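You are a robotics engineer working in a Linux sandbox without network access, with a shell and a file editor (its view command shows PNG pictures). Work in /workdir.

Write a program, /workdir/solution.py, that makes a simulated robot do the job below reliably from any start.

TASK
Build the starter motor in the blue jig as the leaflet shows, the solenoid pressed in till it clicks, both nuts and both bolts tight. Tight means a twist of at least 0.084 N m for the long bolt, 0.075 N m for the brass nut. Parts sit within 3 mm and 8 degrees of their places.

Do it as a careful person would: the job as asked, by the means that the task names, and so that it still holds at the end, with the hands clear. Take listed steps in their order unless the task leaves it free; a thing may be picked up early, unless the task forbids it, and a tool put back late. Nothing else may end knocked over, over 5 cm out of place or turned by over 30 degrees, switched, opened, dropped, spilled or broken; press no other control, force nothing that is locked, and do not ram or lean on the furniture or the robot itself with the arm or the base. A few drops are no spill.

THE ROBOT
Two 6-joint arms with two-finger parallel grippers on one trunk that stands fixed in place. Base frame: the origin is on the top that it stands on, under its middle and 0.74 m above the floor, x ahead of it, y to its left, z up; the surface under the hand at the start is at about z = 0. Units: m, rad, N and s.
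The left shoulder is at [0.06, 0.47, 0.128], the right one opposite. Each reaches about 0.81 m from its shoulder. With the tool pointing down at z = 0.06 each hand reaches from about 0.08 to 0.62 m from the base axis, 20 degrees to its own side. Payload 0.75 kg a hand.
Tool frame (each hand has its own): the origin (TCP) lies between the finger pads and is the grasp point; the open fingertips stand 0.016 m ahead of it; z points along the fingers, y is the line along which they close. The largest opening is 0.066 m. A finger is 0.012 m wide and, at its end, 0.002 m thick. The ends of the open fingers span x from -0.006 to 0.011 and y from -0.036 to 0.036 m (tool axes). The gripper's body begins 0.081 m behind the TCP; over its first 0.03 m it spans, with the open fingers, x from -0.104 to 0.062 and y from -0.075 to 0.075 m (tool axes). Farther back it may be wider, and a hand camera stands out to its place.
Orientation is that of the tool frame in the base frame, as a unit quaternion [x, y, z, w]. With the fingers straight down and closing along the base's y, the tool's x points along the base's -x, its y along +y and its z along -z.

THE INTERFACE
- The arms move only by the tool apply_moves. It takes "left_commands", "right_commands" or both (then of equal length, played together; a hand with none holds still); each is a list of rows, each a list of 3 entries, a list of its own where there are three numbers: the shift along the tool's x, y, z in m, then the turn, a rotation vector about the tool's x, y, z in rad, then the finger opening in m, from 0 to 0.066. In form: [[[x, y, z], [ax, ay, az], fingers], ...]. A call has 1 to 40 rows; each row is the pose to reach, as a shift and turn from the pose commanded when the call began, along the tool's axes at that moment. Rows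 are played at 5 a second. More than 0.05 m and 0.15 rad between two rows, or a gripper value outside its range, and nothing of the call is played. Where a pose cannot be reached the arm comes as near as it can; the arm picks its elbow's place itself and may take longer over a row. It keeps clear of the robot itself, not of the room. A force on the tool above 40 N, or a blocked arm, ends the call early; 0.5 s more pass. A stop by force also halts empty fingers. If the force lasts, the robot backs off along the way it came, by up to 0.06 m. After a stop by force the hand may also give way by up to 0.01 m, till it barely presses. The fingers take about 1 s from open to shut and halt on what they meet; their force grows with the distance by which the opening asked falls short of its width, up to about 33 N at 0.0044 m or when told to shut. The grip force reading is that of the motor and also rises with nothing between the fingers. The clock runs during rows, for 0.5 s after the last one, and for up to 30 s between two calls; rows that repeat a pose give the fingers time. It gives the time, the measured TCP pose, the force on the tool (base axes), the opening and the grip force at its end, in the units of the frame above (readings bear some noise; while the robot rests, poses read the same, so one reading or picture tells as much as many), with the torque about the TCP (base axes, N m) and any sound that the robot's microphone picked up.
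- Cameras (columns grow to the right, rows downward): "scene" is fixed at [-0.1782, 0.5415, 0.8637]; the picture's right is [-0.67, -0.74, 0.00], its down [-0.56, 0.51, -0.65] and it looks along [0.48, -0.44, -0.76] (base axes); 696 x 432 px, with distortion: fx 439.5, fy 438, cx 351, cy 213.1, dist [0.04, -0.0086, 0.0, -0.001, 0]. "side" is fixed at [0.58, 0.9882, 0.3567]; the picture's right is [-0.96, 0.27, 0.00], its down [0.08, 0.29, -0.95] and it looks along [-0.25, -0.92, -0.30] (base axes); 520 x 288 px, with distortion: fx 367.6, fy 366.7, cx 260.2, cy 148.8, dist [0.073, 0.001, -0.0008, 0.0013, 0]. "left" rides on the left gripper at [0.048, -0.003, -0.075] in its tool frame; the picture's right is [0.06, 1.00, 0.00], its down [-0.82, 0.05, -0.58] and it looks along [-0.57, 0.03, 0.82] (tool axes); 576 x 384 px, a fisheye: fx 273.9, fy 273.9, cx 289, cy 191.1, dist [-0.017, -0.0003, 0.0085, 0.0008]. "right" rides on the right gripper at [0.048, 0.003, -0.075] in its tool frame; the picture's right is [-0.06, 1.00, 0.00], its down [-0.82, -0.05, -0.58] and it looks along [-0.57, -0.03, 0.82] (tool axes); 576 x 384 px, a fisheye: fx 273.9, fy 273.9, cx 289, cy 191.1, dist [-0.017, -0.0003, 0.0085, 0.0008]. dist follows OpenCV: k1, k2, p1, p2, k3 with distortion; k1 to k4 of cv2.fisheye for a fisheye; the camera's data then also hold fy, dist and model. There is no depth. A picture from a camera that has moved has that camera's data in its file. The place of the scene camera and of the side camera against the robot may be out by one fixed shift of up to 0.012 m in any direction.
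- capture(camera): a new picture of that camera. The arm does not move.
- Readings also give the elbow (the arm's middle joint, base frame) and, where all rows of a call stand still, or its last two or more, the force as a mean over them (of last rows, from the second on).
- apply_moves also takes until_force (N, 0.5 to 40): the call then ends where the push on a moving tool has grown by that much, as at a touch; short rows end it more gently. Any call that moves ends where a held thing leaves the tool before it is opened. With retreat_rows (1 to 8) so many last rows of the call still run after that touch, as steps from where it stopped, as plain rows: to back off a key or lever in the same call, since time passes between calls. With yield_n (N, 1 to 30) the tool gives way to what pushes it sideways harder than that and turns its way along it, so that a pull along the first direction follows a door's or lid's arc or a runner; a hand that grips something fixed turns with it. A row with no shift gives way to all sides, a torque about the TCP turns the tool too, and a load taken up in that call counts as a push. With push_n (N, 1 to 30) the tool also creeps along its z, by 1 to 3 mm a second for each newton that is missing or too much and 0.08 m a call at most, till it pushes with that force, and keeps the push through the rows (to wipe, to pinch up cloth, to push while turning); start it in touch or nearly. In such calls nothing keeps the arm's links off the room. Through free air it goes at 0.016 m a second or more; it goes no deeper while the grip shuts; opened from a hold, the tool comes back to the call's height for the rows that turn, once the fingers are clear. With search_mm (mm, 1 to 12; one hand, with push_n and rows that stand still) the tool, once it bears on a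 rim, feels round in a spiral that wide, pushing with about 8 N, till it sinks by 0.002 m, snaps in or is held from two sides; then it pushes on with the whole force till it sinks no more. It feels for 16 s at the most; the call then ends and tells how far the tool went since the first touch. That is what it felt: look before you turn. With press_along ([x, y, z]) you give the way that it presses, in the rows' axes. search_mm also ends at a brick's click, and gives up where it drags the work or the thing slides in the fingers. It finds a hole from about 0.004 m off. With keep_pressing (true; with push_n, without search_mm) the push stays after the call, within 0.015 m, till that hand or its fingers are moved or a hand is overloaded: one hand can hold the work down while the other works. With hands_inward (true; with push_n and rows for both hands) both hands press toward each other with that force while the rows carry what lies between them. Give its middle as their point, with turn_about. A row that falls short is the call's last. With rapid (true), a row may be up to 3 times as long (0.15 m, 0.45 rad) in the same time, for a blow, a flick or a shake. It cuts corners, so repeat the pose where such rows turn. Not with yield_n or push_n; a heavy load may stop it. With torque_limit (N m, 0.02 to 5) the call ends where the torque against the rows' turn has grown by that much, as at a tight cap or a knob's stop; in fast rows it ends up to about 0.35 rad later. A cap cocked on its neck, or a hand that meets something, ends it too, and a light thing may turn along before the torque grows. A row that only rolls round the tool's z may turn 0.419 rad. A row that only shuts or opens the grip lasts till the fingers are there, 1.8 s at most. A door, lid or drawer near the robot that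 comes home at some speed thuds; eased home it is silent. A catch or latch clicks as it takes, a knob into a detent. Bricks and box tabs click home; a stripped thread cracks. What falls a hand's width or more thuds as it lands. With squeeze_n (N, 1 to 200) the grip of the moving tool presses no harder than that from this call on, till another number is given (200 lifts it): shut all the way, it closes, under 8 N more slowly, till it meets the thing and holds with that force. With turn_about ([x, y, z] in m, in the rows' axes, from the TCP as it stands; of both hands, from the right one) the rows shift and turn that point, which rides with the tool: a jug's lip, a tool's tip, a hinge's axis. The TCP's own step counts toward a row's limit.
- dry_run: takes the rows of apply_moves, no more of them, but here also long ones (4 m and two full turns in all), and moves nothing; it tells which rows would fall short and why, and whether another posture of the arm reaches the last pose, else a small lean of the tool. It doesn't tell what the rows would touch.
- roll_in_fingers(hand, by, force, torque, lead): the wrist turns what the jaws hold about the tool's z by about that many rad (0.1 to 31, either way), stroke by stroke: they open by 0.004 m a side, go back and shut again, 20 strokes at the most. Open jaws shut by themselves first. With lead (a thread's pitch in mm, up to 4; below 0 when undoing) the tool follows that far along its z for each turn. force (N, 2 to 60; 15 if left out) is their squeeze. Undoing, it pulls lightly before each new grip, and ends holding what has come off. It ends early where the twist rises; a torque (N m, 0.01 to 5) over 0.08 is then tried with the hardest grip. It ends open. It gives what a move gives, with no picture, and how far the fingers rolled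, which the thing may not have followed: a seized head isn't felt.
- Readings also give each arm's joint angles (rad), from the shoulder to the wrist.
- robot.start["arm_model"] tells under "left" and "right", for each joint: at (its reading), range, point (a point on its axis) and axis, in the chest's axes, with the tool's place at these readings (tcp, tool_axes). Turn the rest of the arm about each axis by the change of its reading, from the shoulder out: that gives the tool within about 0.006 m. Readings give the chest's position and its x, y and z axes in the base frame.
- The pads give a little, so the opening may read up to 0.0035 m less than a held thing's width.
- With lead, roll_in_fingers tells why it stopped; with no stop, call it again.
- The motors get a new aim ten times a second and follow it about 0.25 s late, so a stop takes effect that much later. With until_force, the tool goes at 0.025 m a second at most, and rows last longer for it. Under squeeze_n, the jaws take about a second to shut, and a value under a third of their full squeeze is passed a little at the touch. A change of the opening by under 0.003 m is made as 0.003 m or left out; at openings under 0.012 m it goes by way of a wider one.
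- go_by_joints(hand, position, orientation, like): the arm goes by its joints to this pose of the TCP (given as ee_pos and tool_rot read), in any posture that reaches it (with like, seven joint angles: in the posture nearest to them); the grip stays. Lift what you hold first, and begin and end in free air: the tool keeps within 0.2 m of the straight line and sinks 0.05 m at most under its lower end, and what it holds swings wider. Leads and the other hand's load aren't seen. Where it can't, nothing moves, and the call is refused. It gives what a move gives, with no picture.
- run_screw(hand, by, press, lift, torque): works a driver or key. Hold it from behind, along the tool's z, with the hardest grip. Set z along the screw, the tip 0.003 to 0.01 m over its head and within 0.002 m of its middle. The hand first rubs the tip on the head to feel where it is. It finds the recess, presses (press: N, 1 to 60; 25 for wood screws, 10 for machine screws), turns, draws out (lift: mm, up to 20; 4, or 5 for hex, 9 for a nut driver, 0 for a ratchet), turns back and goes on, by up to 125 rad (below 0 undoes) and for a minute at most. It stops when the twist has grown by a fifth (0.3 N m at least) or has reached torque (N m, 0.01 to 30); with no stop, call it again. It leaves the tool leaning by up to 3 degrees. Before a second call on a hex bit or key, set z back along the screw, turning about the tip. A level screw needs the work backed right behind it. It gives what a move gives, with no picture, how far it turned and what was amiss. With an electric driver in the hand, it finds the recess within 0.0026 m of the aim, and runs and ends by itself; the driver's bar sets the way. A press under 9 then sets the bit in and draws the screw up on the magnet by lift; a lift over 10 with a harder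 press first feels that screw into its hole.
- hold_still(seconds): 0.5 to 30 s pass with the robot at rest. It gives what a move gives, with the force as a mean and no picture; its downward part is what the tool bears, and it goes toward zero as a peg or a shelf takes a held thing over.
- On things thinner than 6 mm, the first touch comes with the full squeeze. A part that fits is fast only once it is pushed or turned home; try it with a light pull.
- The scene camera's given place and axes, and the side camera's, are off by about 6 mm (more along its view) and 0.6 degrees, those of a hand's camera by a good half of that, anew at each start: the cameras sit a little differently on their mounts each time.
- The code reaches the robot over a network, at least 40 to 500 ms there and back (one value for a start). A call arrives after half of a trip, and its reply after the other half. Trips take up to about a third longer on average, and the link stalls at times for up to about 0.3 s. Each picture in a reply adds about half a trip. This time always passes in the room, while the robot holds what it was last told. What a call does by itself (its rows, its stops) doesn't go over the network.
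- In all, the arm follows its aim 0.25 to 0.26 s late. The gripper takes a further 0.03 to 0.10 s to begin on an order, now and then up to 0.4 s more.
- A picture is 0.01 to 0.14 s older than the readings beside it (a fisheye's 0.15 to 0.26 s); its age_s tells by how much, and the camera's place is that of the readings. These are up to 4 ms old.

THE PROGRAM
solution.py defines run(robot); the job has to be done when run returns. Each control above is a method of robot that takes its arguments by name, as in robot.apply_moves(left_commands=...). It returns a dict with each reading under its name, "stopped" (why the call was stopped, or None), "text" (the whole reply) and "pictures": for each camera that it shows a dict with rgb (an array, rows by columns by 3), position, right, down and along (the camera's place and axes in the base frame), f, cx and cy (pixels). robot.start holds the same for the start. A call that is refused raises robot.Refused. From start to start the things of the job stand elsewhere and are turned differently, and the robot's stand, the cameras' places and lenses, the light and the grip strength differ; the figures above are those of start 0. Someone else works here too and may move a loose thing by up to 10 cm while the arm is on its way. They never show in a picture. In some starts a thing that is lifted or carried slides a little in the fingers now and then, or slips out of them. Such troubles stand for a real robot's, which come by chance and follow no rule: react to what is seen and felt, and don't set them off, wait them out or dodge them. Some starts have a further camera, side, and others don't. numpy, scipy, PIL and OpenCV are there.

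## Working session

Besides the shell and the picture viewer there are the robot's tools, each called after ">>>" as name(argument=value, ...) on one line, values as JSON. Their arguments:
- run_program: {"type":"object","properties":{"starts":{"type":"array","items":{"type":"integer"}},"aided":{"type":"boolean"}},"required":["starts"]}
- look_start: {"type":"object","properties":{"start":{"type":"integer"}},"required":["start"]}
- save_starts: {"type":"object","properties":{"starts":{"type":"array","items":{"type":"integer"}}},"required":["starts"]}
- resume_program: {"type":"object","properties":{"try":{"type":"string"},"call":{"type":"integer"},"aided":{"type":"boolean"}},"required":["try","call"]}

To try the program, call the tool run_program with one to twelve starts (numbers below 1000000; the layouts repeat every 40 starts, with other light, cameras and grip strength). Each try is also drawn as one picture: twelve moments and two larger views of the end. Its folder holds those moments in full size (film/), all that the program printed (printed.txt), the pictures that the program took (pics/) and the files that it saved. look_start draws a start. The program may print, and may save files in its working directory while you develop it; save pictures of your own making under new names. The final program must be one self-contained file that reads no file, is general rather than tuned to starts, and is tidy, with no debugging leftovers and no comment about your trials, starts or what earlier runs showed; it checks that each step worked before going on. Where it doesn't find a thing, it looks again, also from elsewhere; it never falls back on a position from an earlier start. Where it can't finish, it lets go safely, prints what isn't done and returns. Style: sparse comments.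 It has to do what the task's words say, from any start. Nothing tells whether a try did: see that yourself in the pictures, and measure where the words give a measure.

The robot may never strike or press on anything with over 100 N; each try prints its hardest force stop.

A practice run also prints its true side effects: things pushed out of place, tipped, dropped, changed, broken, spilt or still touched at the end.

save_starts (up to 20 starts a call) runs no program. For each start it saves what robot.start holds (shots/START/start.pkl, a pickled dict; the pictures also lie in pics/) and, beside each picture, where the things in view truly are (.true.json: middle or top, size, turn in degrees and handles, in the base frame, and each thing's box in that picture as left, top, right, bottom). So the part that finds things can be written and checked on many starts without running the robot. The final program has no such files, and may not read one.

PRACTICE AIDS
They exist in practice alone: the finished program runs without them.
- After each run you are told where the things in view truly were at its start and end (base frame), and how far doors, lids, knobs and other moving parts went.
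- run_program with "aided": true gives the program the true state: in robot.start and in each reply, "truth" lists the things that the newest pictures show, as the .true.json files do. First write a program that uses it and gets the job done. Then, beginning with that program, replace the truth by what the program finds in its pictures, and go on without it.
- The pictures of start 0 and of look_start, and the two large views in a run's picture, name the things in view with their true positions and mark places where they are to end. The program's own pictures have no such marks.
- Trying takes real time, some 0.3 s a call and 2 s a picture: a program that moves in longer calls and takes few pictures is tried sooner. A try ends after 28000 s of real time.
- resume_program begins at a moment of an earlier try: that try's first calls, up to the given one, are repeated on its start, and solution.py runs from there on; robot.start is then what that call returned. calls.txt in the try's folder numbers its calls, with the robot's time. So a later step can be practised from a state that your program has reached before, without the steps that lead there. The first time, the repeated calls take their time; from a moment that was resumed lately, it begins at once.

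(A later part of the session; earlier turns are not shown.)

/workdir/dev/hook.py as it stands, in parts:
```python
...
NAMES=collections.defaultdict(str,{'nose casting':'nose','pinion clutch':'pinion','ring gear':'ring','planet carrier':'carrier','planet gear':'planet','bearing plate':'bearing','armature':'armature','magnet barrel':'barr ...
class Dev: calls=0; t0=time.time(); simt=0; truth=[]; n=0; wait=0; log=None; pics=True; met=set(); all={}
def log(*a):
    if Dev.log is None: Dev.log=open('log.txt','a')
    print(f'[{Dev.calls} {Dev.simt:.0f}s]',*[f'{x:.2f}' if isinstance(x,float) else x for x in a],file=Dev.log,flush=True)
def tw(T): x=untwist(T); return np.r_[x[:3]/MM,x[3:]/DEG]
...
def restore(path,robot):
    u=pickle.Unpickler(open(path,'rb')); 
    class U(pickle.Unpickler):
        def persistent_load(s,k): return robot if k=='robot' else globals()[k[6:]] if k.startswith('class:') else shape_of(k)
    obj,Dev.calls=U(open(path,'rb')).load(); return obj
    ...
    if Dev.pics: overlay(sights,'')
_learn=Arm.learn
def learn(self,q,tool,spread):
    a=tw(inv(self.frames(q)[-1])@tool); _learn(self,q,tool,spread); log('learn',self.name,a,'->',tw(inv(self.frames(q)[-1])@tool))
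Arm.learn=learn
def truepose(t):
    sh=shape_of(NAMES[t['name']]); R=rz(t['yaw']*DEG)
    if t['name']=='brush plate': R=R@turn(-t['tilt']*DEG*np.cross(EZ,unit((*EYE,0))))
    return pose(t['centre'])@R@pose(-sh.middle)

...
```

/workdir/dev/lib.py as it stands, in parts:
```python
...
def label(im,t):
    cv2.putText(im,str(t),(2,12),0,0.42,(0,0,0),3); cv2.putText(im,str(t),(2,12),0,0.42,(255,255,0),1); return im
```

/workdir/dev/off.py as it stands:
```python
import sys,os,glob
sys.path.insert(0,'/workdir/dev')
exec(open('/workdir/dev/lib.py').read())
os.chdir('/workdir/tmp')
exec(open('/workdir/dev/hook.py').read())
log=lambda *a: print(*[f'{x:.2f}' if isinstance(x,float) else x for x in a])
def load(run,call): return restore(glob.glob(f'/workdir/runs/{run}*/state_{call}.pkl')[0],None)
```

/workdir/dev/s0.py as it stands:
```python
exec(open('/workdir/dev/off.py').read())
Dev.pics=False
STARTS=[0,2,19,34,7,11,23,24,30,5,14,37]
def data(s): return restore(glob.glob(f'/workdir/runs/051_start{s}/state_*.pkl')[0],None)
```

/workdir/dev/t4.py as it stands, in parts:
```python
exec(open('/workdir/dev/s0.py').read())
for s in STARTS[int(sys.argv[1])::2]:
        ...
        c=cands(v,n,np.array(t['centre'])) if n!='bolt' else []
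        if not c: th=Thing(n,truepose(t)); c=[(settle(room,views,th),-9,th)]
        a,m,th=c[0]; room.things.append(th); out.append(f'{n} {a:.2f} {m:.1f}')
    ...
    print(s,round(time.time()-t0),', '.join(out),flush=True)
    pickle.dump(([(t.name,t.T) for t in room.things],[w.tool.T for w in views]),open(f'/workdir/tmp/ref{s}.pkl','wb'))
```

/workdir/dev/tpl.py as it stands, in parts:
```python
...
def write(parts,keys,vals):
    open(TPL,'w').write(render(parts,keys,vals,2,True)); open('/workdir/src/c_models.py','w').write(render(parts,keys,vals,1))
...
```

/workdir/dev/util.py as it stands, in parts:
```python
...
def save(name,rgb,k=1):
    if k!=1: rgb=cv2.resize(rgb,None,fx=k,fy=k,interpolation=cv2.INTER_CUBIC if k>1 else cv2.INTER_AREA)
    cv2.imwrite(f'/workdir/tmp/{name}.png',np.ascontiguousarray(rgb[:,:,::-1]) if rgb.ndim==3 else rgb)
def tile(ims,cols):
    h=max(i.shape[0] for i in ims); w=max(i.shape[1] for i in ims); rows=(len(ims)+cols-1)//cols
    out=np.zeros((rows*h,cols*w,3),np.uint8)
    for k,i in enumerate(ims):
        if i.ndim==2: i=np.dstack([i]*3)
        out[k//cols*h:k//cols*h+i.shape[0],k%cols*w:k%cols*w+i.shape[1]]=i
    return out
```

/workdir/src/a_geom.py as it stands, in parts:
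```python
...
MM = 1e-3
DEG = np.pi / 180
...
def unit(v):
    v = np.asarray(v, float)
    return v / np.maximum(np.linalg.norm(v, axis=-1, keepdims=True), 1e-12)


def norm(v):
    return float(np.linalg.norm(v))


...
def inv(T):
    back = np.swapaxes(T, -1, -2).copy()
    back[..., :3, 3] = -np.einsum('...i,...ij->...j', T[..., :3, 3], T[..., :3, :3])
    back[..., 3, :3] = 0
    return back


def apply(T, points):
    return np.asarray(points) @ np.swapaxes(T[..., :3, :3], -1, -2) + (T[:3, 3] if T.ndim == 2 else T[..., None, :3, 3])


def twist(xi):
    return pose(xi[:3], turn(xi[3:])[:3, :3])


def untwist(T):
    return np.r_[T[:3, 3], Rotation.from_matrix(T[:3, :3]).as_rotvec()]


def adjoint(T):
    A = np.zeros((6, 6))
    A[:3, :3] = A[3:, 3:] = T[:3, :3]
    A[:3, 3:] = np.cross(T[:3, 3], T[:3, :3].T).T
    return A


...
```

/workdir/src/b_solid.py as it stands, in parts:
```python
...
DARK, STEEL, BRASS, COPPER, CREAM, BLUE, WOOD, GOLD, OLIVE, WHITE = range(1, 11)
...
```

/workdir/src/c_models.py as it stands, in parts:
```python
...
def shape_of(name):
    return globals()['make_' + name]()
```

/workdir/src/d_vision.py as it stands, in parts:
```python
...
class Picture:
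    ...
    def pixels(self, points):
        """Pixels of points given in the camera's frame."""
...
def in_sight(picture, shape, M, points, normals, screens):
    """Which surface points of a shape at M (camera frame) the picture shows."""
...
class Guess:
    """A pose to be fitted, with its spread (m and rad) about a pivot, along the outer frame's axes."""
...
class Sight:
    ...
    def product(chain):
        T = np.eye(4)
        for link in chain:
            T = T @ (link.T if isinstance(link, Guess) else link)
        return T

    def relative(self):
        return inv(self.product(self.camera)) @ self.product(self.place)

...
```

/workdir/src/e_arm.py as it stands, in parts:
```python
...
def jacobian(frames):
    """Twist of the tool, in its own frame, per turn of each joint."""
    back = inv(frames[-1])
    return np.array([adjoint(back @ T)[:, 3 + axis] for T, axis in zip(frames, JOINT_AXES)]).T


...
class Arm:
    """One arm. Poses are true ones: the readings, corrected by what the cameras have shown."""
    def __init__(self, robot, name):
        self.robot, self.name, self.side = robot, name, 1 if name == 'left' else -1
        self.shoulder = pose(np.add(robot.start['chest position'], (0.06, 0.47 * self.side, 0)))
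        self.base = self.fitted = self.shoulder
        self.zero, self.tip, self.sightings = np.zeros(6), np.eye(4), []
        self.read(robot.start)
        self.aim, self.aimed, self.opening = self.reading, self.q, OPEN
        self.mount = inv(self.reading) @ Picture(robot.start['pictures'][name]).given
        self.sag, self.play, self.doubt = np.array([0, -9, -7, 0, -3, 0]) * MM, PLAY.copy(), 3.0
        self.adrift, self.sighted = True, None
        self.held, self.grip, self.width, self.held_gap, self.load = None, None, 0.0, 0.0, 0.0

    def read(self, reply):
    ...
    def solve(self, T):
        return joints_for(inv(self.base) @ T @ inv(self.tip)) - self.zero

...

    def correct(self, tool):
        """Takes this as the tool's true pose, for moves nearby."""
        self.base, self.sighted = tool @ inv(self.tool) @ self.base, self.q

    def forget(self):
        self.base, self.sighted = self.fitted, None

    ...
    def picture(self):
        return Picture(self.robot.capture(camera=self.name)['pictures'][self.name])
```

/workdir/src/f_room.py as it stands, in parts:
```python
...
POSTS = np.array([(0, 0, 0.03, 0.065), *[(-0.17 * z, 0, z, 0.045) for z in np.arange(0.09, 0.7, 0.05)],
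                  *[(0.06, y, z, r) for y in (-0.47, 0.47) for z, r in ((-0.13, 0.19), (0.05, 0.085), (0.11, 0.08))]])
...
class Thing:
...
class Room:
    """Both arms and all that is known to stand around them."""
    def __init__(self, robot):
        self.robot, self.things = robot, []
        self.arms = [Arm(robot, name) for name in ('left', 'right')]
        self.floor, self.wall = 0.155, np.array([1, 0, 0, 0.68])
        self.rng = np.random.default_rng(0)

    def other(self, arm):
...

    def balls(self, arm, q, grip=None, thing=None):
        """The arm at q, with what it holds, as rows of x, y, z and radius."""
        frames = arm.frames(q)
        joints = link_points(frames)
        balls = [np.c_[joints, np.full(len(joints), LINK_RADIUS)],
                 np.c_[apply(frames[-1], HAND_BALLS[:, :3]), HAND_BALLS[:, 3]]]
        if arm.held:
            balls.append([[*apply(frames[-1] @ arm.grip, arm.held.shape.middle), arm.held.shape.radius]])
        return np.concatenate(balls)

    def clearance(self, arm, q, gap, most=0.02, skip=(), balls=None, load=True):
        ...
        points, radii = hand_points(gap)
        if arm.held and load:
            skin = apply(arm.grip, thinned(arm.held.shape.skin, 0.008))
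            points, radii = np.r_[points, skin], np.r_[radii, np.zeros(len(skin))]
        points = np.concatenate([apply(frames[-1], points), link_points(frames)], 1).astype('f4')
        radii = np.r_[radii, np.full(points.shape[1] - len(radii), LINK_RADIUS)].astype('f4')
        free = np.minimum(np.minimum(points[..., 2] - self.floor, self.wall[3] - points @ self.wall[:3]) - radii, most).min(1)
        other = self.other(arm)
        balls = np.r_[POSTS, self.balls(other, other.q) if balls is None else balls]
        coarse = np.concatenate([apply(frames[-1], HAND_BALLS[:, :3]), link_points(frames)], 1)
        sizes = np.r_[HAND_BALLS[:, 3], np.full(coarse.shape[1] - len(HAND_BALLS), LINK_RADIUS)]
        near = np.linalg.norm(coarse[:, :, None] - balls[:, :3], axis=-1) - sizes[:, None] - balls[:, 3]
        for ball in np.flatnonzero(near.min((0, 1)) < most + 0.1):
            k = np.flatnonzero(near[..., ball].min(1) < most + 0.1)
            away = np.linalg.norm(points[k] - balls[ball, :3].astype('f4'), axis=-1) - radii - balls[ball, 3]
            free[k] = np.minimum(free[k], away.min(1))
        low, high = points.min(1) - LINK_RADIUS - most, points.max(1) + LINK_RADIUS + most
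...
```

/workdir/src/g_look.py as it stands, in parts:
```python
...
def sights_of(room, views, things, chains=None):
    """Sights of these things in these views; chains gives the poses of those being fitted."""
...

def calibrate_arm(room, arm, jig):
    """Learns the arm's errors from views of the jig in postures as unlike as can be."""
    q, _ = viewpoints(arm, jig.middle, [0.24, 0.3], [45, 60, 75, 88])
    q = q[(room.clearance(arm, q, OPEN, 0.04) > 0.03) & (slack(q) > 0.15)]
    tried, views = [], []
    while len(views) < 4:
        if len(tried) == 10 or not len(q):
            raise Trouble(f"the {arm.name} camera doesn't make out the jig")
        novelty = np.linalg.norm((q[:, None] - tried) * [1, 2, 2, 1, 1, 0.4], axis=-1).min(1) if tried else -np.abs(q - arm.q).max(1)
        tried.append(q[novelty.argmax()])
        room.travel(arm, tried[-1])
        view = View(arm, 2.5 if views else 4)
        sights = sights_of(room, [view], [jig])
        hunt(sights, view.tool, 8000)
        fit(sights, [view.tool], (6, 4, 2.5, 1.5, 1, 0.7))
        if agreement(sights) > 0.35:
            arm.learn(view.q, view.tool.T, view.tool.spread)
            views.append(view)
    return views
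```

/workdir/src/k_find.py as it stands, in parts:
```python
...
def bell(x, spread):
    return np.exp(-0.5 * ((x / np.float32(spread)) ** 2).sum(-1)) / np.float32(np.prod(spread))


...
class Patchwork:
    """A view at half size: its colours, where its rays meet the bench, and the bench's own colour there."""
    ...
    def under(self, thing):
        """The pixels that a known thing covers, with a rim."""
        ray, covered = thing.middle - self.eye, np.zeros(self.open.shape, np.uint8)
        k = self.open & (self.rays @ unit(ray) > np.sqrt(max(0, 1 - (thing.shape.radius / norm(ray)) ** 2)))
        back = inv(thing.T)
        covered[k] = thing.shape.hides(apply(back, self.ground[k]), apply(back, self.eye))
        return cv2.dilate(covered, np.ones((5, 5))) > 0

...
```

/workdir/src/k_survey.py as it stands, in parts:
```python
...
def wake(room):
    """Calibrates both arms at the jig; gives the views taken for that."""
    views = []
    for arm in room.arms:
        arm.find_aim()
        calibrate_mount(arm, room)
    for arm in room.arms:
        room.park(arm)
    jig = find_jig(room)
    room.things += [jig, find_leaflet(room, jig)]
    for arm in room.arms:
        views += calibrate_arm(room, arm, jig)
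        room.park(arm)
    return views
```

View /workdir/tmp/a.png

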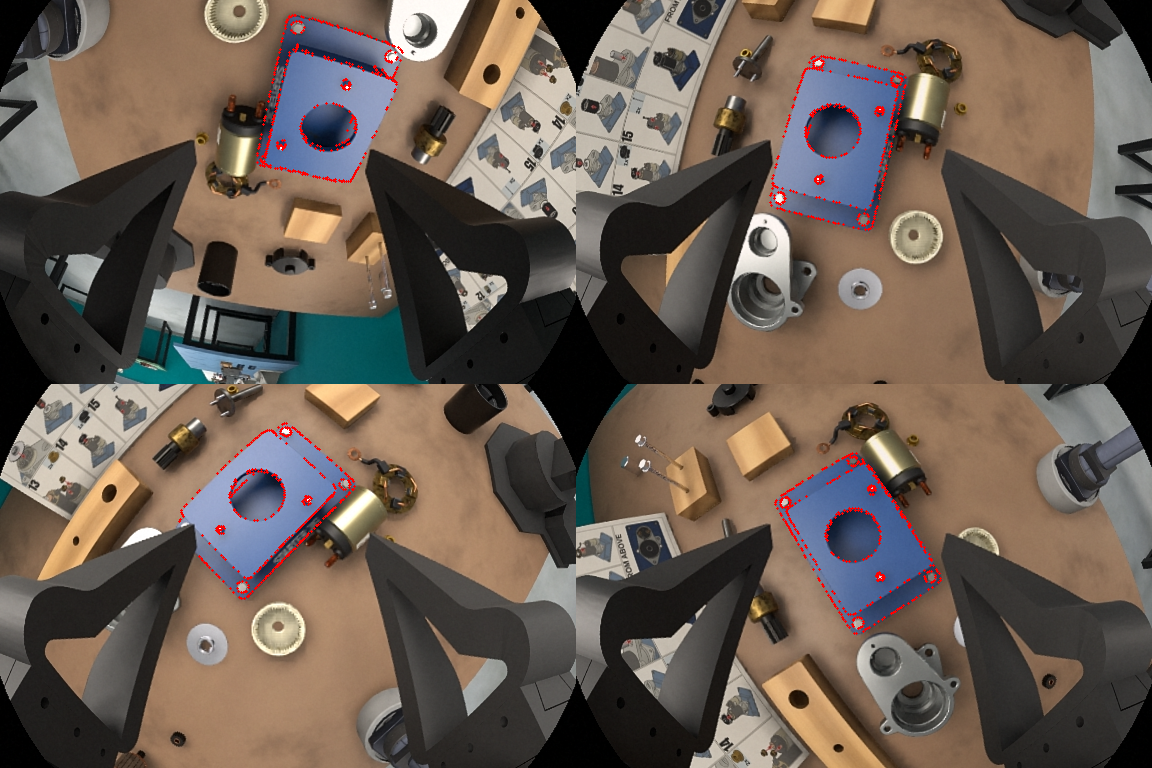

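```bash
cd /workdir/dev; cat > t5.py <<'E'
exec(open('/workdir/dev/s0.py').read())
def refit(self,S,prior,extra=None):
    prior=np.array(prior)**-2.0; self.base=self.shoulder; self.zero=np.zeros(6); self.tip=np.eye(4)
    for _ in range(4):
        away = np.r_[self.zero, untwist(inv(self.shoulder) @ self.base), untwist(self.tip)]
        H, b = np.diag(prior), -prior * away
        for q, tool, weight in S:
            frames = self.frames(q)
            A = np.c_[jacobian(frames), adjoint(inv(frames[-1]) @ self.base), np.eye(6)]
            miss = untwist(inv(frames[-1]) @ tool)
            H, b = H + A.T @ weight @ A, b + A.T @ weight @ miss
        x = np.linalg.solve(H, b)
        self.zero, self.base, self.tip = self.zero + x[:6], self.base @ twist(x[6:12]), self.tip @ twist(x[12:])
    return np.array([tw(inv(self.frames(q)[-1])@tool) for q,tool,w in S])
for s in STARTS:
    room,views,tr=data(s); th,tools=pickle.load(open(f'/workdir/tmp/ref{s}.pkl','rb'))
    d=np.array([apply(T,shape_of(n).middle)-t['centre'] for n,T in th for t in tr if NAMES[t['name']]==n and norm(apply(T,shape_of(n).middle)-t['centre'])<0.03])
    print(s,'frame off',d.mean(0)/MM,d.std(0)/MM)
    for arm in room.arms:
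        r0=refit(arm,arm.sightings,np.repeat([0.012, 0.035, 0.006, 0.003, 0.003, 0.003], 3))
        r=refit(arm,arm.sightings,np.repeat([0.012, 0.035, 0.008, 0.003, 0.005, 0.03], 3))
        print('  ',np.sqrt((r0**2).mean(0)),np.sqrt((r**2).mean(0)),'tip',tw(arm.tip),'zero',arm.zero/DEG,'base',tw(inv(arm.shoulder)@arm.base)[[0,1,2,5]])
E
python3 t5.py
```

```text
0 frame off [ 2.2 -4.4  0.3] [3.2 1.9 1. ]
   [0.6 0.7 0.2 0.2 0.2 0.1] [0.6 0.3 0.2 0.1 0.2 0.1] tip [ 1.4 -0.8 -1.6 -0.4 -0.1 -0.1] zero [ 0.1 -0.2  0.2 -0.9  0.5 -0.2] base [ 5.2 -2.5  0.4  0. ]
   [0.4 0.3 0.2 0.1 0.1 0.2] [0.4 0.2 0.2 0.1 0.1 0.2] tip [ 1.7  0.8 -2.4  0.1  0.  -0.6] zero [-0.1 -0.1  0.1 -1.3  2.  -0.8] base [ 4.4 -0.2  0.6 -0. ]
2 frame off [-4.5 -4.3  0. ] [0.8 0.7 1.2]
   [1.  0.6 0.  0.2 0.3 0.1] [1.  0.6 0.  0.2 0.3 0.1] tip [ 1.6 -0.3 -1.2 -0.1 -0.1 -1.1] zero [ 0.   0.   0.2 -0.6  0.9 -1.4] base [ 0.5 -2.8  1.6  0. ]
   [0.6 0.4 0.4 0.1 0.1 0. ] [0.5 0.3 0.4 0.1 0.1 0. ] tip [ 1.6  0.4 -2.1 -0.  -0.  -0.5] zero [-0.3 -0.   0.3  1.2  0.4 -0.6] base [-0.5 -4.5  0.6 -0. ]
19 frame off [ 4.4 -0.7 -1.1] [4.1 1.7 1.1]
   [0.9 1.  0.2 0.2 0.3 0.1] [0.9 1.1 0.2 0.2 0.3 0.1] tip [ 1.6  0.5 -2.  -0.1  0.1  0.7] zero [-0.5  0.3 -0.1  2.5  0.2  1. ] base [ 3.7 -2.1 -0.6 -0. ]
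   [0.9 0.7 0.3 0.2 0.2 0.1] [0.7 0.5 0.4 0.1 0.2 0.1] tip [ 1.7  0.3 -0.5  0.4 -0.4  0.1] zero [ 0.8  0.2  0.1 -7.1  2.2  0.1] base [-1.2 13.2 -1.5  0.1]
34 frame off [-0.7  5.1 -0.1] [1.8 1.6 0.9]
   [0.7 0.7 0.6 0.2 0.2 0.1] [0.7 0.3 0.6 0.1 0.2 0.1] tip [ 0.7 -1.  -0.8 -0.3  0.1  0.5] zero [ 0.5 -0.2 -0.2 -4.6 -1.   0.6] base [ 1.2 13.3  1.9  0. ]
   [0.5 0.5 0.1 0.1 0.1 0.1] [0.4 0.4 0.1 0.1 0.1 0.1] tip [ 1.2  0.3 -0.4 -0.  -0.1  0.2] zero [ 0.1  0.2 -0.  -1.6 -0.   0.2] base [-4.2  7.8  0.9  0. ]
7 frame off [  3.5 -15.6   0.2] [ 1.8 10.   1. ]
   [0.7 0.8 0.2 0.2 0.2 0.1] [0.6 0.6 0.1 0.2 0.1 0.1] tip [ 1.5  0.3  0.5 -0.4  0.1 -0.5] zero [ 0.  -0.3 -0.2  0.4  4.  -0.7] base [ 12.9 -17.5  -0.2   0. ]
   [0.7 0.6 0.3 0.2 0.1 0.1] [0.7 0.2 0.3 0.1 0.2 0.1] tip [ 1.5  0.3 -2.   0.2  0.   0.3] zero [-1.  -0.   0.2  1.2  2.1  0.4] base [  8.1 -15.2   1.2  -0.1]
11 frame off [-13.9 -11.1  -0.3] [5.5 9.  1.4]
   [0.3 0.8 0.4 0.2 0.1 0.1] [0.3 0.9 0.3 0.3 0.1 0.1] tip [ 1.3  0.3 -1.9 -0.3  0.  -0.6] zero [-1.2  0.2 -0.3  1.5  1.2 -0.9] base [ -3.9 -10.    0.7  -0.1]
   [1.  1.  0.6 0.3 0.3 0.1] [1.1 0.5 0.6 0.1 0.3 0.1] tip [ 1.8 -1.  -3.4 -0.4 -0.1  0.2] zero [ 0.4  0.4  0.1 -2.2  0.   0.3] base [-15.9  -9.2  -0.6   0. ]
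23 frame off [-2.5  9.6  0. ] [6.6 9.9 1.3]
   [0.5 0.7 0.2 0.2 0.1 0.1] [0.4 0.5 0.1 0.2 0.1 0.1] tip [ 1.   0.2 -2.3 -0.2  0.2 -1.1] zero [ 0.7  0.1  0.1 -0.  -0.2 -1.4] base [-8.8  7.2  1.6  0. ]
   [0.2 0.9 0.4 0.3 0.1 0.1] [0.2 0.9 0.4 0.3 0.1 0.1] tip [ 1.   0.  -1.2 -0.   0.  -0.7] zero [ 0.7  0.2  0.1  1.  -1.3 -0.9] base [3.8 5.4 2.  0. ]
24 frame off [-12.4  -7.4   0.1] [9.2 6.8 1.4]
   [1.2 2.7 0.4 0.8 0.3 0.2] [1.1 2.1 0.5 0.6 0.3 0.1] tip [ 1.3  1.2 -0.9  1.4 -0.1 -0.8] zero [ 0.4 -0.2 -0.2 -2.4 -0.5 -1.1] base [-19.8  -7.9   1.    0. ]
   [0.9 2.  0.4 0.6 0.2 0.2] [0.9 1.9 0.2 0.6 0.3 0.2] tip [ 1.  -0.1 -2.   0.6  0.3 -1.5] zero [ 2.9  0.5 -0.  -2.5 -2.  -2.1] base [ -9.9 -20.6   3.9   0.2]
30 frame off [  0.4 -10.9  -0.8] [4.6 1.8 1.4]
   [0.5 1.3 0.1 0.3 0.1 0.3] [0.5 1.3 0.1 0.4 0.1 0.3] tip [ 0.4  0.3  0.9  0.2  0.  -1.7] zero [ 0.5  0.1  0.2 -0.6 -1.9 -2.3] base [ -9.1 -10.1   3.4   0. ]
   [0.8 0.5 0.4 0.1 0.2 0.1] [0.7 0.4 0.4 0.1 0.2 0.1] tip [ 1.2  0.5 -1.1 -0.  -0.1 -1.7] zero [-0.3  0.1  0.4  2.8 -0.5 -2.3] base [  5.2 -15.8   3.4  -0. ]
5 frame off [-7.6 14.4 -0.2] [1.8 0.9 1. ]
   [0.6 1.1 0.6 0.3 0.2 0.1] [0.6 0.6 0.4 0.2 0.2 0.1] tip [ 0.3 -0.4 -2.6 -0.5  0.3  0. ] zero [ 0.8  0.   0.3 -2.4  2.   0. ] base [-1.2 15.8  3.1  0. ]
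   [0.5 0.8 0.2 0.2 0.1 0.2] [0.5 0.4 0.2 0.1 0.1 0.1] tip [ 1.5 -0.6 -1.6 -0.3 -0.1  0.6] zero [ 0.1  0.   0.3  2.3 -2.   0.7] base [-6.1  8.3  2.2  0. ]
14 frame off [20.7  4.8 -0.6] [1.  1.  1.1]
   [0.4 0.5 0.3 0.2 0.  0.1] [0.3 0.1 0.3 0.1 0.  0. ] tip [ 1.  -0.6 -0.1 -0.3 -0.   0.8] zero [ 0.5 -0.  -0.4  0.2 -0.   1. ] base [12.9  1.8 -0.4  0. ]
   [0.8 0.8 0.5 0.3 0.1 0.1] [0.7 0.6 0.4 0.2 0.1 0.1] tip [ 1.   0.9 -1.   0.2 -0.1 -0.3] zero [-0.9  0.1  0.1  1.9  0.1 -0.4] base [18.3  5.4  0.8 -0.1]
37 frame off [ 7.3 10.1 -0.3] [2.2 1.1 1. ]
   [0.4 0.7 0.2 0.2 0.1 0. ] [0.3 0.3 0.2 0.1 0.1 0. ] tip [ 0.9 -0.9 -2.8 -0.4  0.1  0.1] zero [ 0.3  0.1  0.2  1.5 -0.8  0.2] base [-2.3  5.5  0.5  0. ]
   [1.1 1.2 0.2 0.3 0.3 0.1] [1.  1.1 0.1 0.3 0.3 0.1] tip [ 2.3  0.6 -1.2  0.2 -0.2 -1.8] zero [ 0.6  0.1  0.1 -1.7 -1.1 -2.5] base [ 4.8 10.3  1.   0. ]
```

```bash
cd /workdir; python3 - <<'E'
def sub(f,a,b,n=1):
    s=open(f).read(); assert s.count(a)>=1,(f,a); open(f,'w').write(s.replace(a,b) if n==0 else s.replace(a,b,n))
s=open('src/e_arm.py').read()
a=s.index('    def learn(self'); b=s.index('    def correct(self')
s=s[:a]+s[b:]
s=s.replace("self.zero, self.tip, self.sightings = np.zeros(6), np.eye(4), []","self.zero, self.tip = np.zeros(6), np.eye(4)")
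open('src/e_arm.py','w').write(s)
sub('src/f_room.py',"        self.rng = np.random.default_rng(0)\n","        self.posts, self.errors, self.rng = POSTS, np.zeros(42), np.random.default_rng(0)\n")
sub('src/f_room.py',"    def balls(self, arm, q, grip=None, thing=None):",'''    def learn(self, views):
        """Fits the joints' zeros, both ends of each arm and the trunk's place to the true tool poses of these views."""
        prior = np.repeat([0.012, 0.035, 0.003, 0.003, 0.003, 0.004] * 2, 3)
        prior = np.r_[prior, 0.02, 0.02, 0.001, 0.001, 0.001, 0.05] ** -2
        for arm in self.arms:
            arm.forget()
        for _ in range(3):
            H, b = np.diag(prior), -prior * self.errors
            for view in views:
                arm, A = view.arm, np.zeros((6, 42))
                frames, first = arm.frames(view.q), 18 * self.arms.index(arm)
                back = inv(frames[-1])
                A[:, first:first + 18] = np.c_[jacobian(frames), adjoint(back @ arm.base), np.eye(6)]
                A[:, 36:], miss = adjoint(back), untwist(back @ view.tool.T)
                weight = np.linalg.inv(view.tool.spread + np.diag([0.0007] * 3 + [0.003] * 3) ** 2)
                weight /= max(1, miss @ weight @ miss / 30) ** 0.5
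                H, b = H + A.T @ weight @ A, b + A.T @ weight @ miss
            self.errors += np.linalg.solve(H, b)
            trunk = twist(self.errors[36:])
            for arm, x in zip(self.arms, self.errors[:36].reshape(2, 18)):
                arm.base = arm.fitted = trunk @ arm.shoulder @ twist(x[6:12])
                arm.zero, arm.tip = x[:6].copy(), twist(x[12:])
        self.posts = np.c_[apply(trunk, POSTS[:, :3]), POSTS[:, 3]]

    def balls(self, arm, q):''')
sub('src/f_room.py',"np.r_[POSTS, self.balls(other","np.r_[self.posts, self.balls(other")
sub('src/h_plan.py',"POSTS","room.posts",0)
sub('src/k_find.py',"POSTS","room.posts",0)
sub('src/g_look.py','''def calibrate_arm(room, arm, jig):
    """Learns the arm's errors from views of the jig in postures as unlike as can be."""''','''def calibrate_arm(room, arm, jig, views):
    """Learns the arm's errors from four more views of the jig, in postures as unlike as can be."""''')
sub('src/g_look.py','''    tried, views = [], []
    while len(views) < 4:''','''    tried, before = [], len(views)
    while len(views) < before + 4:''')
sub('src/g_look.py',"2.5 if views else 4","2.5 if len(views) > before else 4")
sub('src/g_look.py','''            arm.learn(view.q, view.tool.T, view.tool.spread)
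            views.append(view)
    return views''','''            views.append(view)
            room.learn(views)''')
sub('src/k_survey.py',"views += calibrate_arm(room, arm, jig)","calibrate_arm(room, arm, jig, views)")
s=open('dev/hook.py').read()
a=s.index('_learn=Arm.learn'); b=s.index('def truepose')
s=s[:a]+'''_learn=Room.learn
def learn(self,views):
    _learn(self,views); r=np.array([tw(inv(v.arm.frames(v.q)[-1])@v.tool.T) for v in views]); log('learn',len(views),np.sqrt((r**2).mean(0)),'trunk',tw(twist(self.errors[36:]))[[0,1,5]])
Room.learn=learn
'''+s[b:]
open('dev/hook.py','w').write(s)
E
cat > dev/s0.py <<'E'
exec(open('/workdir/dev/off.py').read())
Dev.pics=False
STARTS=[0,2,19,34,7,11,23,24,30,5,14,37]
def data(s):
    room,views,tr=restore(glob.glob(f'/workdir/runs/051_start{s}/state_*.pkl')[0],None)
    room.errors=np.zeros(42)
    for a in room.arms: a.base=a.fitted=a.shoulder; a.zero=np.zeros(6); a.tip=np.eye(4)
    room.learn(views[:8])
    for v in views[8:]: v.tool=Guess(v.arm.frames(v.q)[-1],0.003,0.012,(0,0,-0.03)); v.camera=[v.tool,v.arm.mount]
    return room,views,tr
E
cat > dev/t5.py <<'E'
exec(open('/workdir/dev/s0.py').read())
for s in STARTS:
    room,views,tr=data(s)
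    if s==24:
        for v in views[:8]: print(tw(inv(v.arm.frames(v.q)[-1])@v.tool.T),np.sqrt(np.diag(v.tool.spread))*[1e3,1e3,1e3,57,57,57])
E
cd dev; python3 t5.py
```

```text
learn 8 [0.5 0.5 0.2 0.1 0.1 0.2] trunk [ 6.8 -1.6  0. ]
learn 8 [0.8 0.5 0.3 0.2 0.2 0.1] trunk [-0.4 -4.  -0.1]
learn 8 [0.9 0.6 0.3 0.1 0.3 0.1] trunk [ 5.1  6.5 -0.3]
learn 8 [0.6 0.5 0.5 0.1 0.2 0.1] trunk [-1.7 12.  -0.4]
learn 8 [0.6 0.4 0.2 0.1 0.2 0.1] trunk [ 13.4 -15.2  -0.6]
learn 8 [0.7 0.9 0.5 0.3 0.2 0.1] trunk [-10.4  -7.1  -1.1]
learn 8 [0.4 0.6 0.2 0.2 0.1 0.1] trunk [-1.4  3.7  1.2]
learn 8 [0.7 0.9 0.3 0.3 0.2 0.1] trunk [-26.2 -27.1   3.2]
[ 0.2  1.2 -0.4  0.3  0.   0.2] [1.2 1.6 0.9 0.4 0.3 0.2]
[ 0.5 -1.  -0.1 -0.3 -0.  -0.1] [1.4 1.5 0.8 0.4 0.3 0.3]
[ 1.  -0.5 -0.3 -0.1 -0.3 -0.1] [1.6 1.7 0.8 0.4 0.4 0.3]
[-0.6  0.6  0.3  0.2  0.  -0.1] [1.5 1.6 0.9 0.4 0.4 0.3]
[-0.7 -1.4 -0.4 -0.4  0.2  0. ] [1.5 1.7 0.9 0.4 0.4 0.2]
[0.1 0.8 0.1 0.1 0.  0.1] [1.5 1.4 0.8 0.4 0.4 0.2]
[ 1.3  0.1 -0.2  0.1 -0.3 -0.2] [2.  1.7 1.  0.4 0.5 0.3]
[-0.9  0.5  0.1  0.2  0.2  0. ] [1.9 1.7 0.9 0.4 0.5 0.3]
learn 8 [0.6 0.6 0.3 0.2 0.2 0.2] trunk [ -2.9 -17.1   1.2]
learn 8 [0.6 0.7 0.4 0.2 0.2 0.1] trunk [-4.2 14.4 -0.5]
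learn 8 [0.6 0.7 0.4 0.2 0.1 0.1] trunk [18.7  4.   0.1]
learn 8 [0.8 0.9 0.2 0.3 0.2 0.1] trunk [3.3 7.3 0.6]
```

```bash
cd /workdir/dev; sed -i 's/np.array(t\[.centre.\]))/apply(twist(room.errors[36:]),t["centre"]))/; s/th=Thing(n,truepose(t))/th=Thing(n,twist(room.errors[36:])@truepose(t))/' t4.py; (OMP_NUM_THREADS=1 python3 t4.py 0 & OMP_NUM_THREADS=1 python3 t4.py 1; wait) | grep -E "^(24|30|7) " | cut -c1-420
cat > t6.py <<'E'
exec(open('/workdir/dev/s0.py').read())
log=lambda *a:0
S=collections.defaultdict(list); B=[]
for s in STARTS:
    room,views,tr=data(s); th,tools=pickle.load(open(f'/workdir/tmp/ref{s}.pkl','rb'))
    room.things=[Thing(n,T) for n,T in th][:23]
    for v,T in zip(views,tools): v.tool.T=T
    for v in views[8:]:
        p=Patchwork(room,v); d=p.tones-p.bench; cov=~p.open
        for t in room.things:
            if t.name!='leaflet': cov=cov|p.under(t)
        inner=(np.abs(p.ground-room.things[0].middle)<(0.33,0.5,1)).all(-1)&~cov
        B.append(d[inner][::23])
        for g in sights_of(room,[v],[t for t in room.things if t.name!='leaflet']):
            sh=g.shape; M=g.relative(); view=inv(g.product(g.camera))
            if norm(M[:3,3])>0.4: continue
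            P,N,st=sh.skin[:500],sh.skin_normals[:500],sh.skin_stuff[:500]
            w=(unit(inv(M)[:3,3]-P)*N).sum(1); k=np.flatnonzero(w>np.random.rand(len(w)))
            k=k[in_sight(v.picture,sh,M,P[k],N[k],[(a,view@g.product(c)) for a,c in g.screens])]
            uv=np.round(v.picture.pixels(apply(M,P[k]-0.001*N[k]))/2-0.25).astype(int); uv=np.clip(uv,0,(287,191)); ok=p.open[uv[:,1],uv[:,0]]
            for q in np.unique(st): S[g.thing.name,int(q)].append(d[uv[:,1],uv[:,0]][ok&(st[k]==q)])
S={k:np.concatenate(x) for k,x in S.items()}; B=np.concatenate(B)
pickle.dump((S,B),open('/workdir/tmp/colours.pkl','wb'))
ims=[]
def plot(x,name):
    o=[]
    for a,lo,hi in ((1,-0.8,1.0),(2,-0.15,0.35)):
        h=np.histogram2d(x[:,0],x[:,a],[110,60],[(-2.6,1.2),(lo,hi)])[0]; h=np.log1p(h/len(x)*3000); im=np.dstack([(255*h/h.max()).astype(np.uint8)[::-1]]*3)
        im[int(1.2/3.8*110),:,0]=200; im[:,int(-lo/(hi-lo)*60),0]=200; im[:,-1,2]=255; o.append(im)
    return label(cv2.resize(np.hstack(o),None,fx=1.5,fy=1.5),name)
N=' DARK STEEL BRASS COPPER CREAM BLUE WOOD GOLD OLIVE WHITE'.split(' ')
save('a',tile([plot(B,'bench')]+[plot(x,f'{k[0]} {N[k[1]]}') for k,x in sorted(S.items(),key=lambda e:e[0][1]) if len(x)>200],8))
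E
python3 t6.py
```

```text
7 25 rack 0.73 2.6, pad 0.76 2.8, stand 0.74 2.4, nose 0.62 2.5, pinion 0.69 1.1, ring 0.56 2.3, carrier 0.72 1.4, planet 0.69 0.4, planet 0.71 0.7, planet 0.73 0.5, bearing 0.66 2.7, armature 0.52 0.8, barrel 0.66 1.1, plunger 0.56 0.4, brushes 0.62 0.8, cover 0.61 2.1, solenoid 0.58 1.3, bolt 0.63 -9.0, bolt 0.63 -9.0, nut 0.88 0.3, nut 0.64 0.8
24 24 rack 0.84 2.2, pad 0.68 2.8, stand 0.66 2.1, nose 0.66 2.4, pinion 0.49 1.4, ring 0.52 2.2, carrier 0.42 1.4, planet 0.74 0.1, planet 0.74 0.4, planet 0.73 0.1, bearing 0.66 2.3, armature 0.65 -0.1, barrel 0.64 1.1, plunger 0.64 1.0, brushes 0.55 0.9, cover 0.46 1.3, solenoid 0.54 1.1, bolt 0.49 -9.0, bolt 0.51 -9.0, nut 0.97 0.2, nut 0.64 0.5
30 23 rack 0.76 2.6, pad 0.62 2.7, stand 0.69 2.5, nose 0.65 2.5, pinion 0.72 1.1, ring 0.59 2.2, carrier 0.53 2.4, planet 0.72 0.3, planet 0.71 0.1, planet 0.74 0.3, bearing 0.63 2.8, armature 0.63 0.1, barrel 0.62 1.0, plunger 0.60 0.9, brushes 0.31 0.4, cover 0.45 1.5, solenoid 0.54 1.1, bolt 0.54 -9.0, bolt 0.56 -9.0, nut 0.98 0.2, nut 0.57 0.9
```

View /workdir/tmp/a.png

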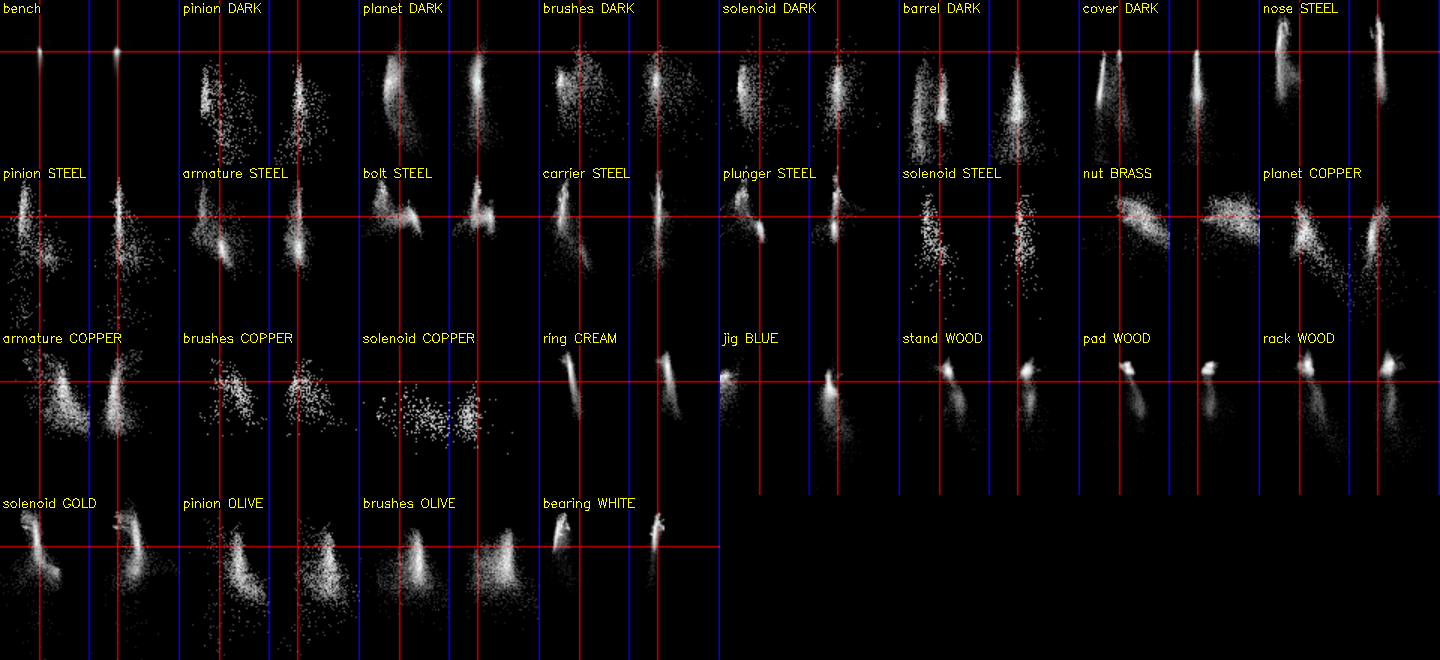

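```bash
cd /workdir/dev; grep -n "22.2\|33.4" models.tpl | head; cat > t7.py <<'E'
exec(open('/workdir/dev/s0.py').read())
S,B=pickle.load(open('/workdir/tmp/colours.pkl','rb'))
print(B.mean(0)*100,B.std(0)*100,np.percentile(B,[0.1,1,10,50,90,99,99.9],axis=0).T*100)
N=' DARK STEEL BRASS COPPER CREAM BLUE WOOD GOLD OLIVE WHITE'.split(' ')
rng=np.random.default_rng(0)
def spr(m): return np.array([0.22,0.06+0.2*abs(m[1]),0.016+0.2*abs(m[2])])+np.array([0,0.03,0.012])*max(0,-m[0]-0.5)
def em(x,K):
    best=None
    for rep in range(8):
        m=x[rng.choice(len(x),K)].astype(float)
        for it in range(40):
            p=np.array([bell(x-a,spr(a)) for a in m])/K; tot=p.sum(0)+15; r=p/tot
            m=(r@x)/r.sum(1)[:,None]
        ll=np.log(tot).mean()
        if best is None or ll>best[0]: best=ll,m
    return best
for q,K in ((1,5),(2,5),(3,4),(4,4),(5,2),(6,2),(7,3),(8,4),(9,3),(10,2)):
    parts=[x[rng.choice(len(x),min(len(x),1500))] for k,x in S.items() if (k[1]==q and k!=('armature',2) or q==1 and k==('armature',2)) and len(x)>200 and k not in (('planet',4),('jig',2),('bolt',2))]
    x=np.concatenate(parts); ll,m=em(x,K); m=m[np.argsort(-m[:,0])]
    print(f'    {N[q]}: [',', '.join(f'({a:.1f}, {b:.2f}, {c:.2f})' for a,b,c in m),'],',sep='')
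E
python3 t7.py
```

```text
85:        Turned(COPPER, [(0, «a1»), («14.79», «a1»), («19.11», «27.55»), («22.06», «a2=33.39»), (0, «a2»)]), tube(STEEL, «22.23», «a2», «a3=71.93»),
[-1.1 -0.  -0. ] [8.9 2.4 0.8] [[-106.7  -35.1   -6.8    0.6    4.2    8.4   21.3]
 [ -25.9   -4.    -1.5    0.     1.5    3.9   18.5]
 [  -2.5   -1.6   -0.8   -0.     0.8    1.6    5.9]]
    DARK: [(-0.5, -0.29, 0.00), (-0.6, 0.01, -0.00), (-0.8, -0.30, 0.00), (-1.1, -0.30, 0.00), (-1.3, 0.03, 0.01)],
    STEEL: [(0.4, -0.35, 0.01), (0.4, -0.35, 0.01), (0.0, -0.35, 0.01), (-0.4, -0.00, -0.01), (-0.5, -0.30, 0.02)],
    BRASS: [(0.1, 0.22, 0.15), (0.0, 0.45, 0.24), (-0.1, 0.54, 0.26), (-0.3, 0.73, 0.32)],
    COPPER: [(-0.0, 0.38, -0.00), (-0.3, 0.40, -0.02), (-0.7, 0.55, -0.04), (-0.8, 0.73, -0.00)],
    CREAM: [(0.3, -0.20, 0.06), (0.1, -0.16, 0.07)],
    BLUE: [(-0.1, -0.95, -0.04), (-0.3, -1.13, -0.03)],
    WOOD: [(0.3, 0.16, 0.06), (0.3, 0.16, 0.06), (-0.5, 0.36, 0.07)],
    GOLD: [(0.6, -0.21, 0.05), (0.3, -0.08, 0.11), (-0.1, -0.04, 0.11), (-0.5, 0.22, 0.10)],
    OLIVE: [(-0.1, 0.35, 0.16), (-0.5, 0.35, 0.15), (-0.8, 0.46, 0.17)],
    WHITE: [(0.4, -0.39, -0.00), (0.3, -0.42, -0.01)],
```

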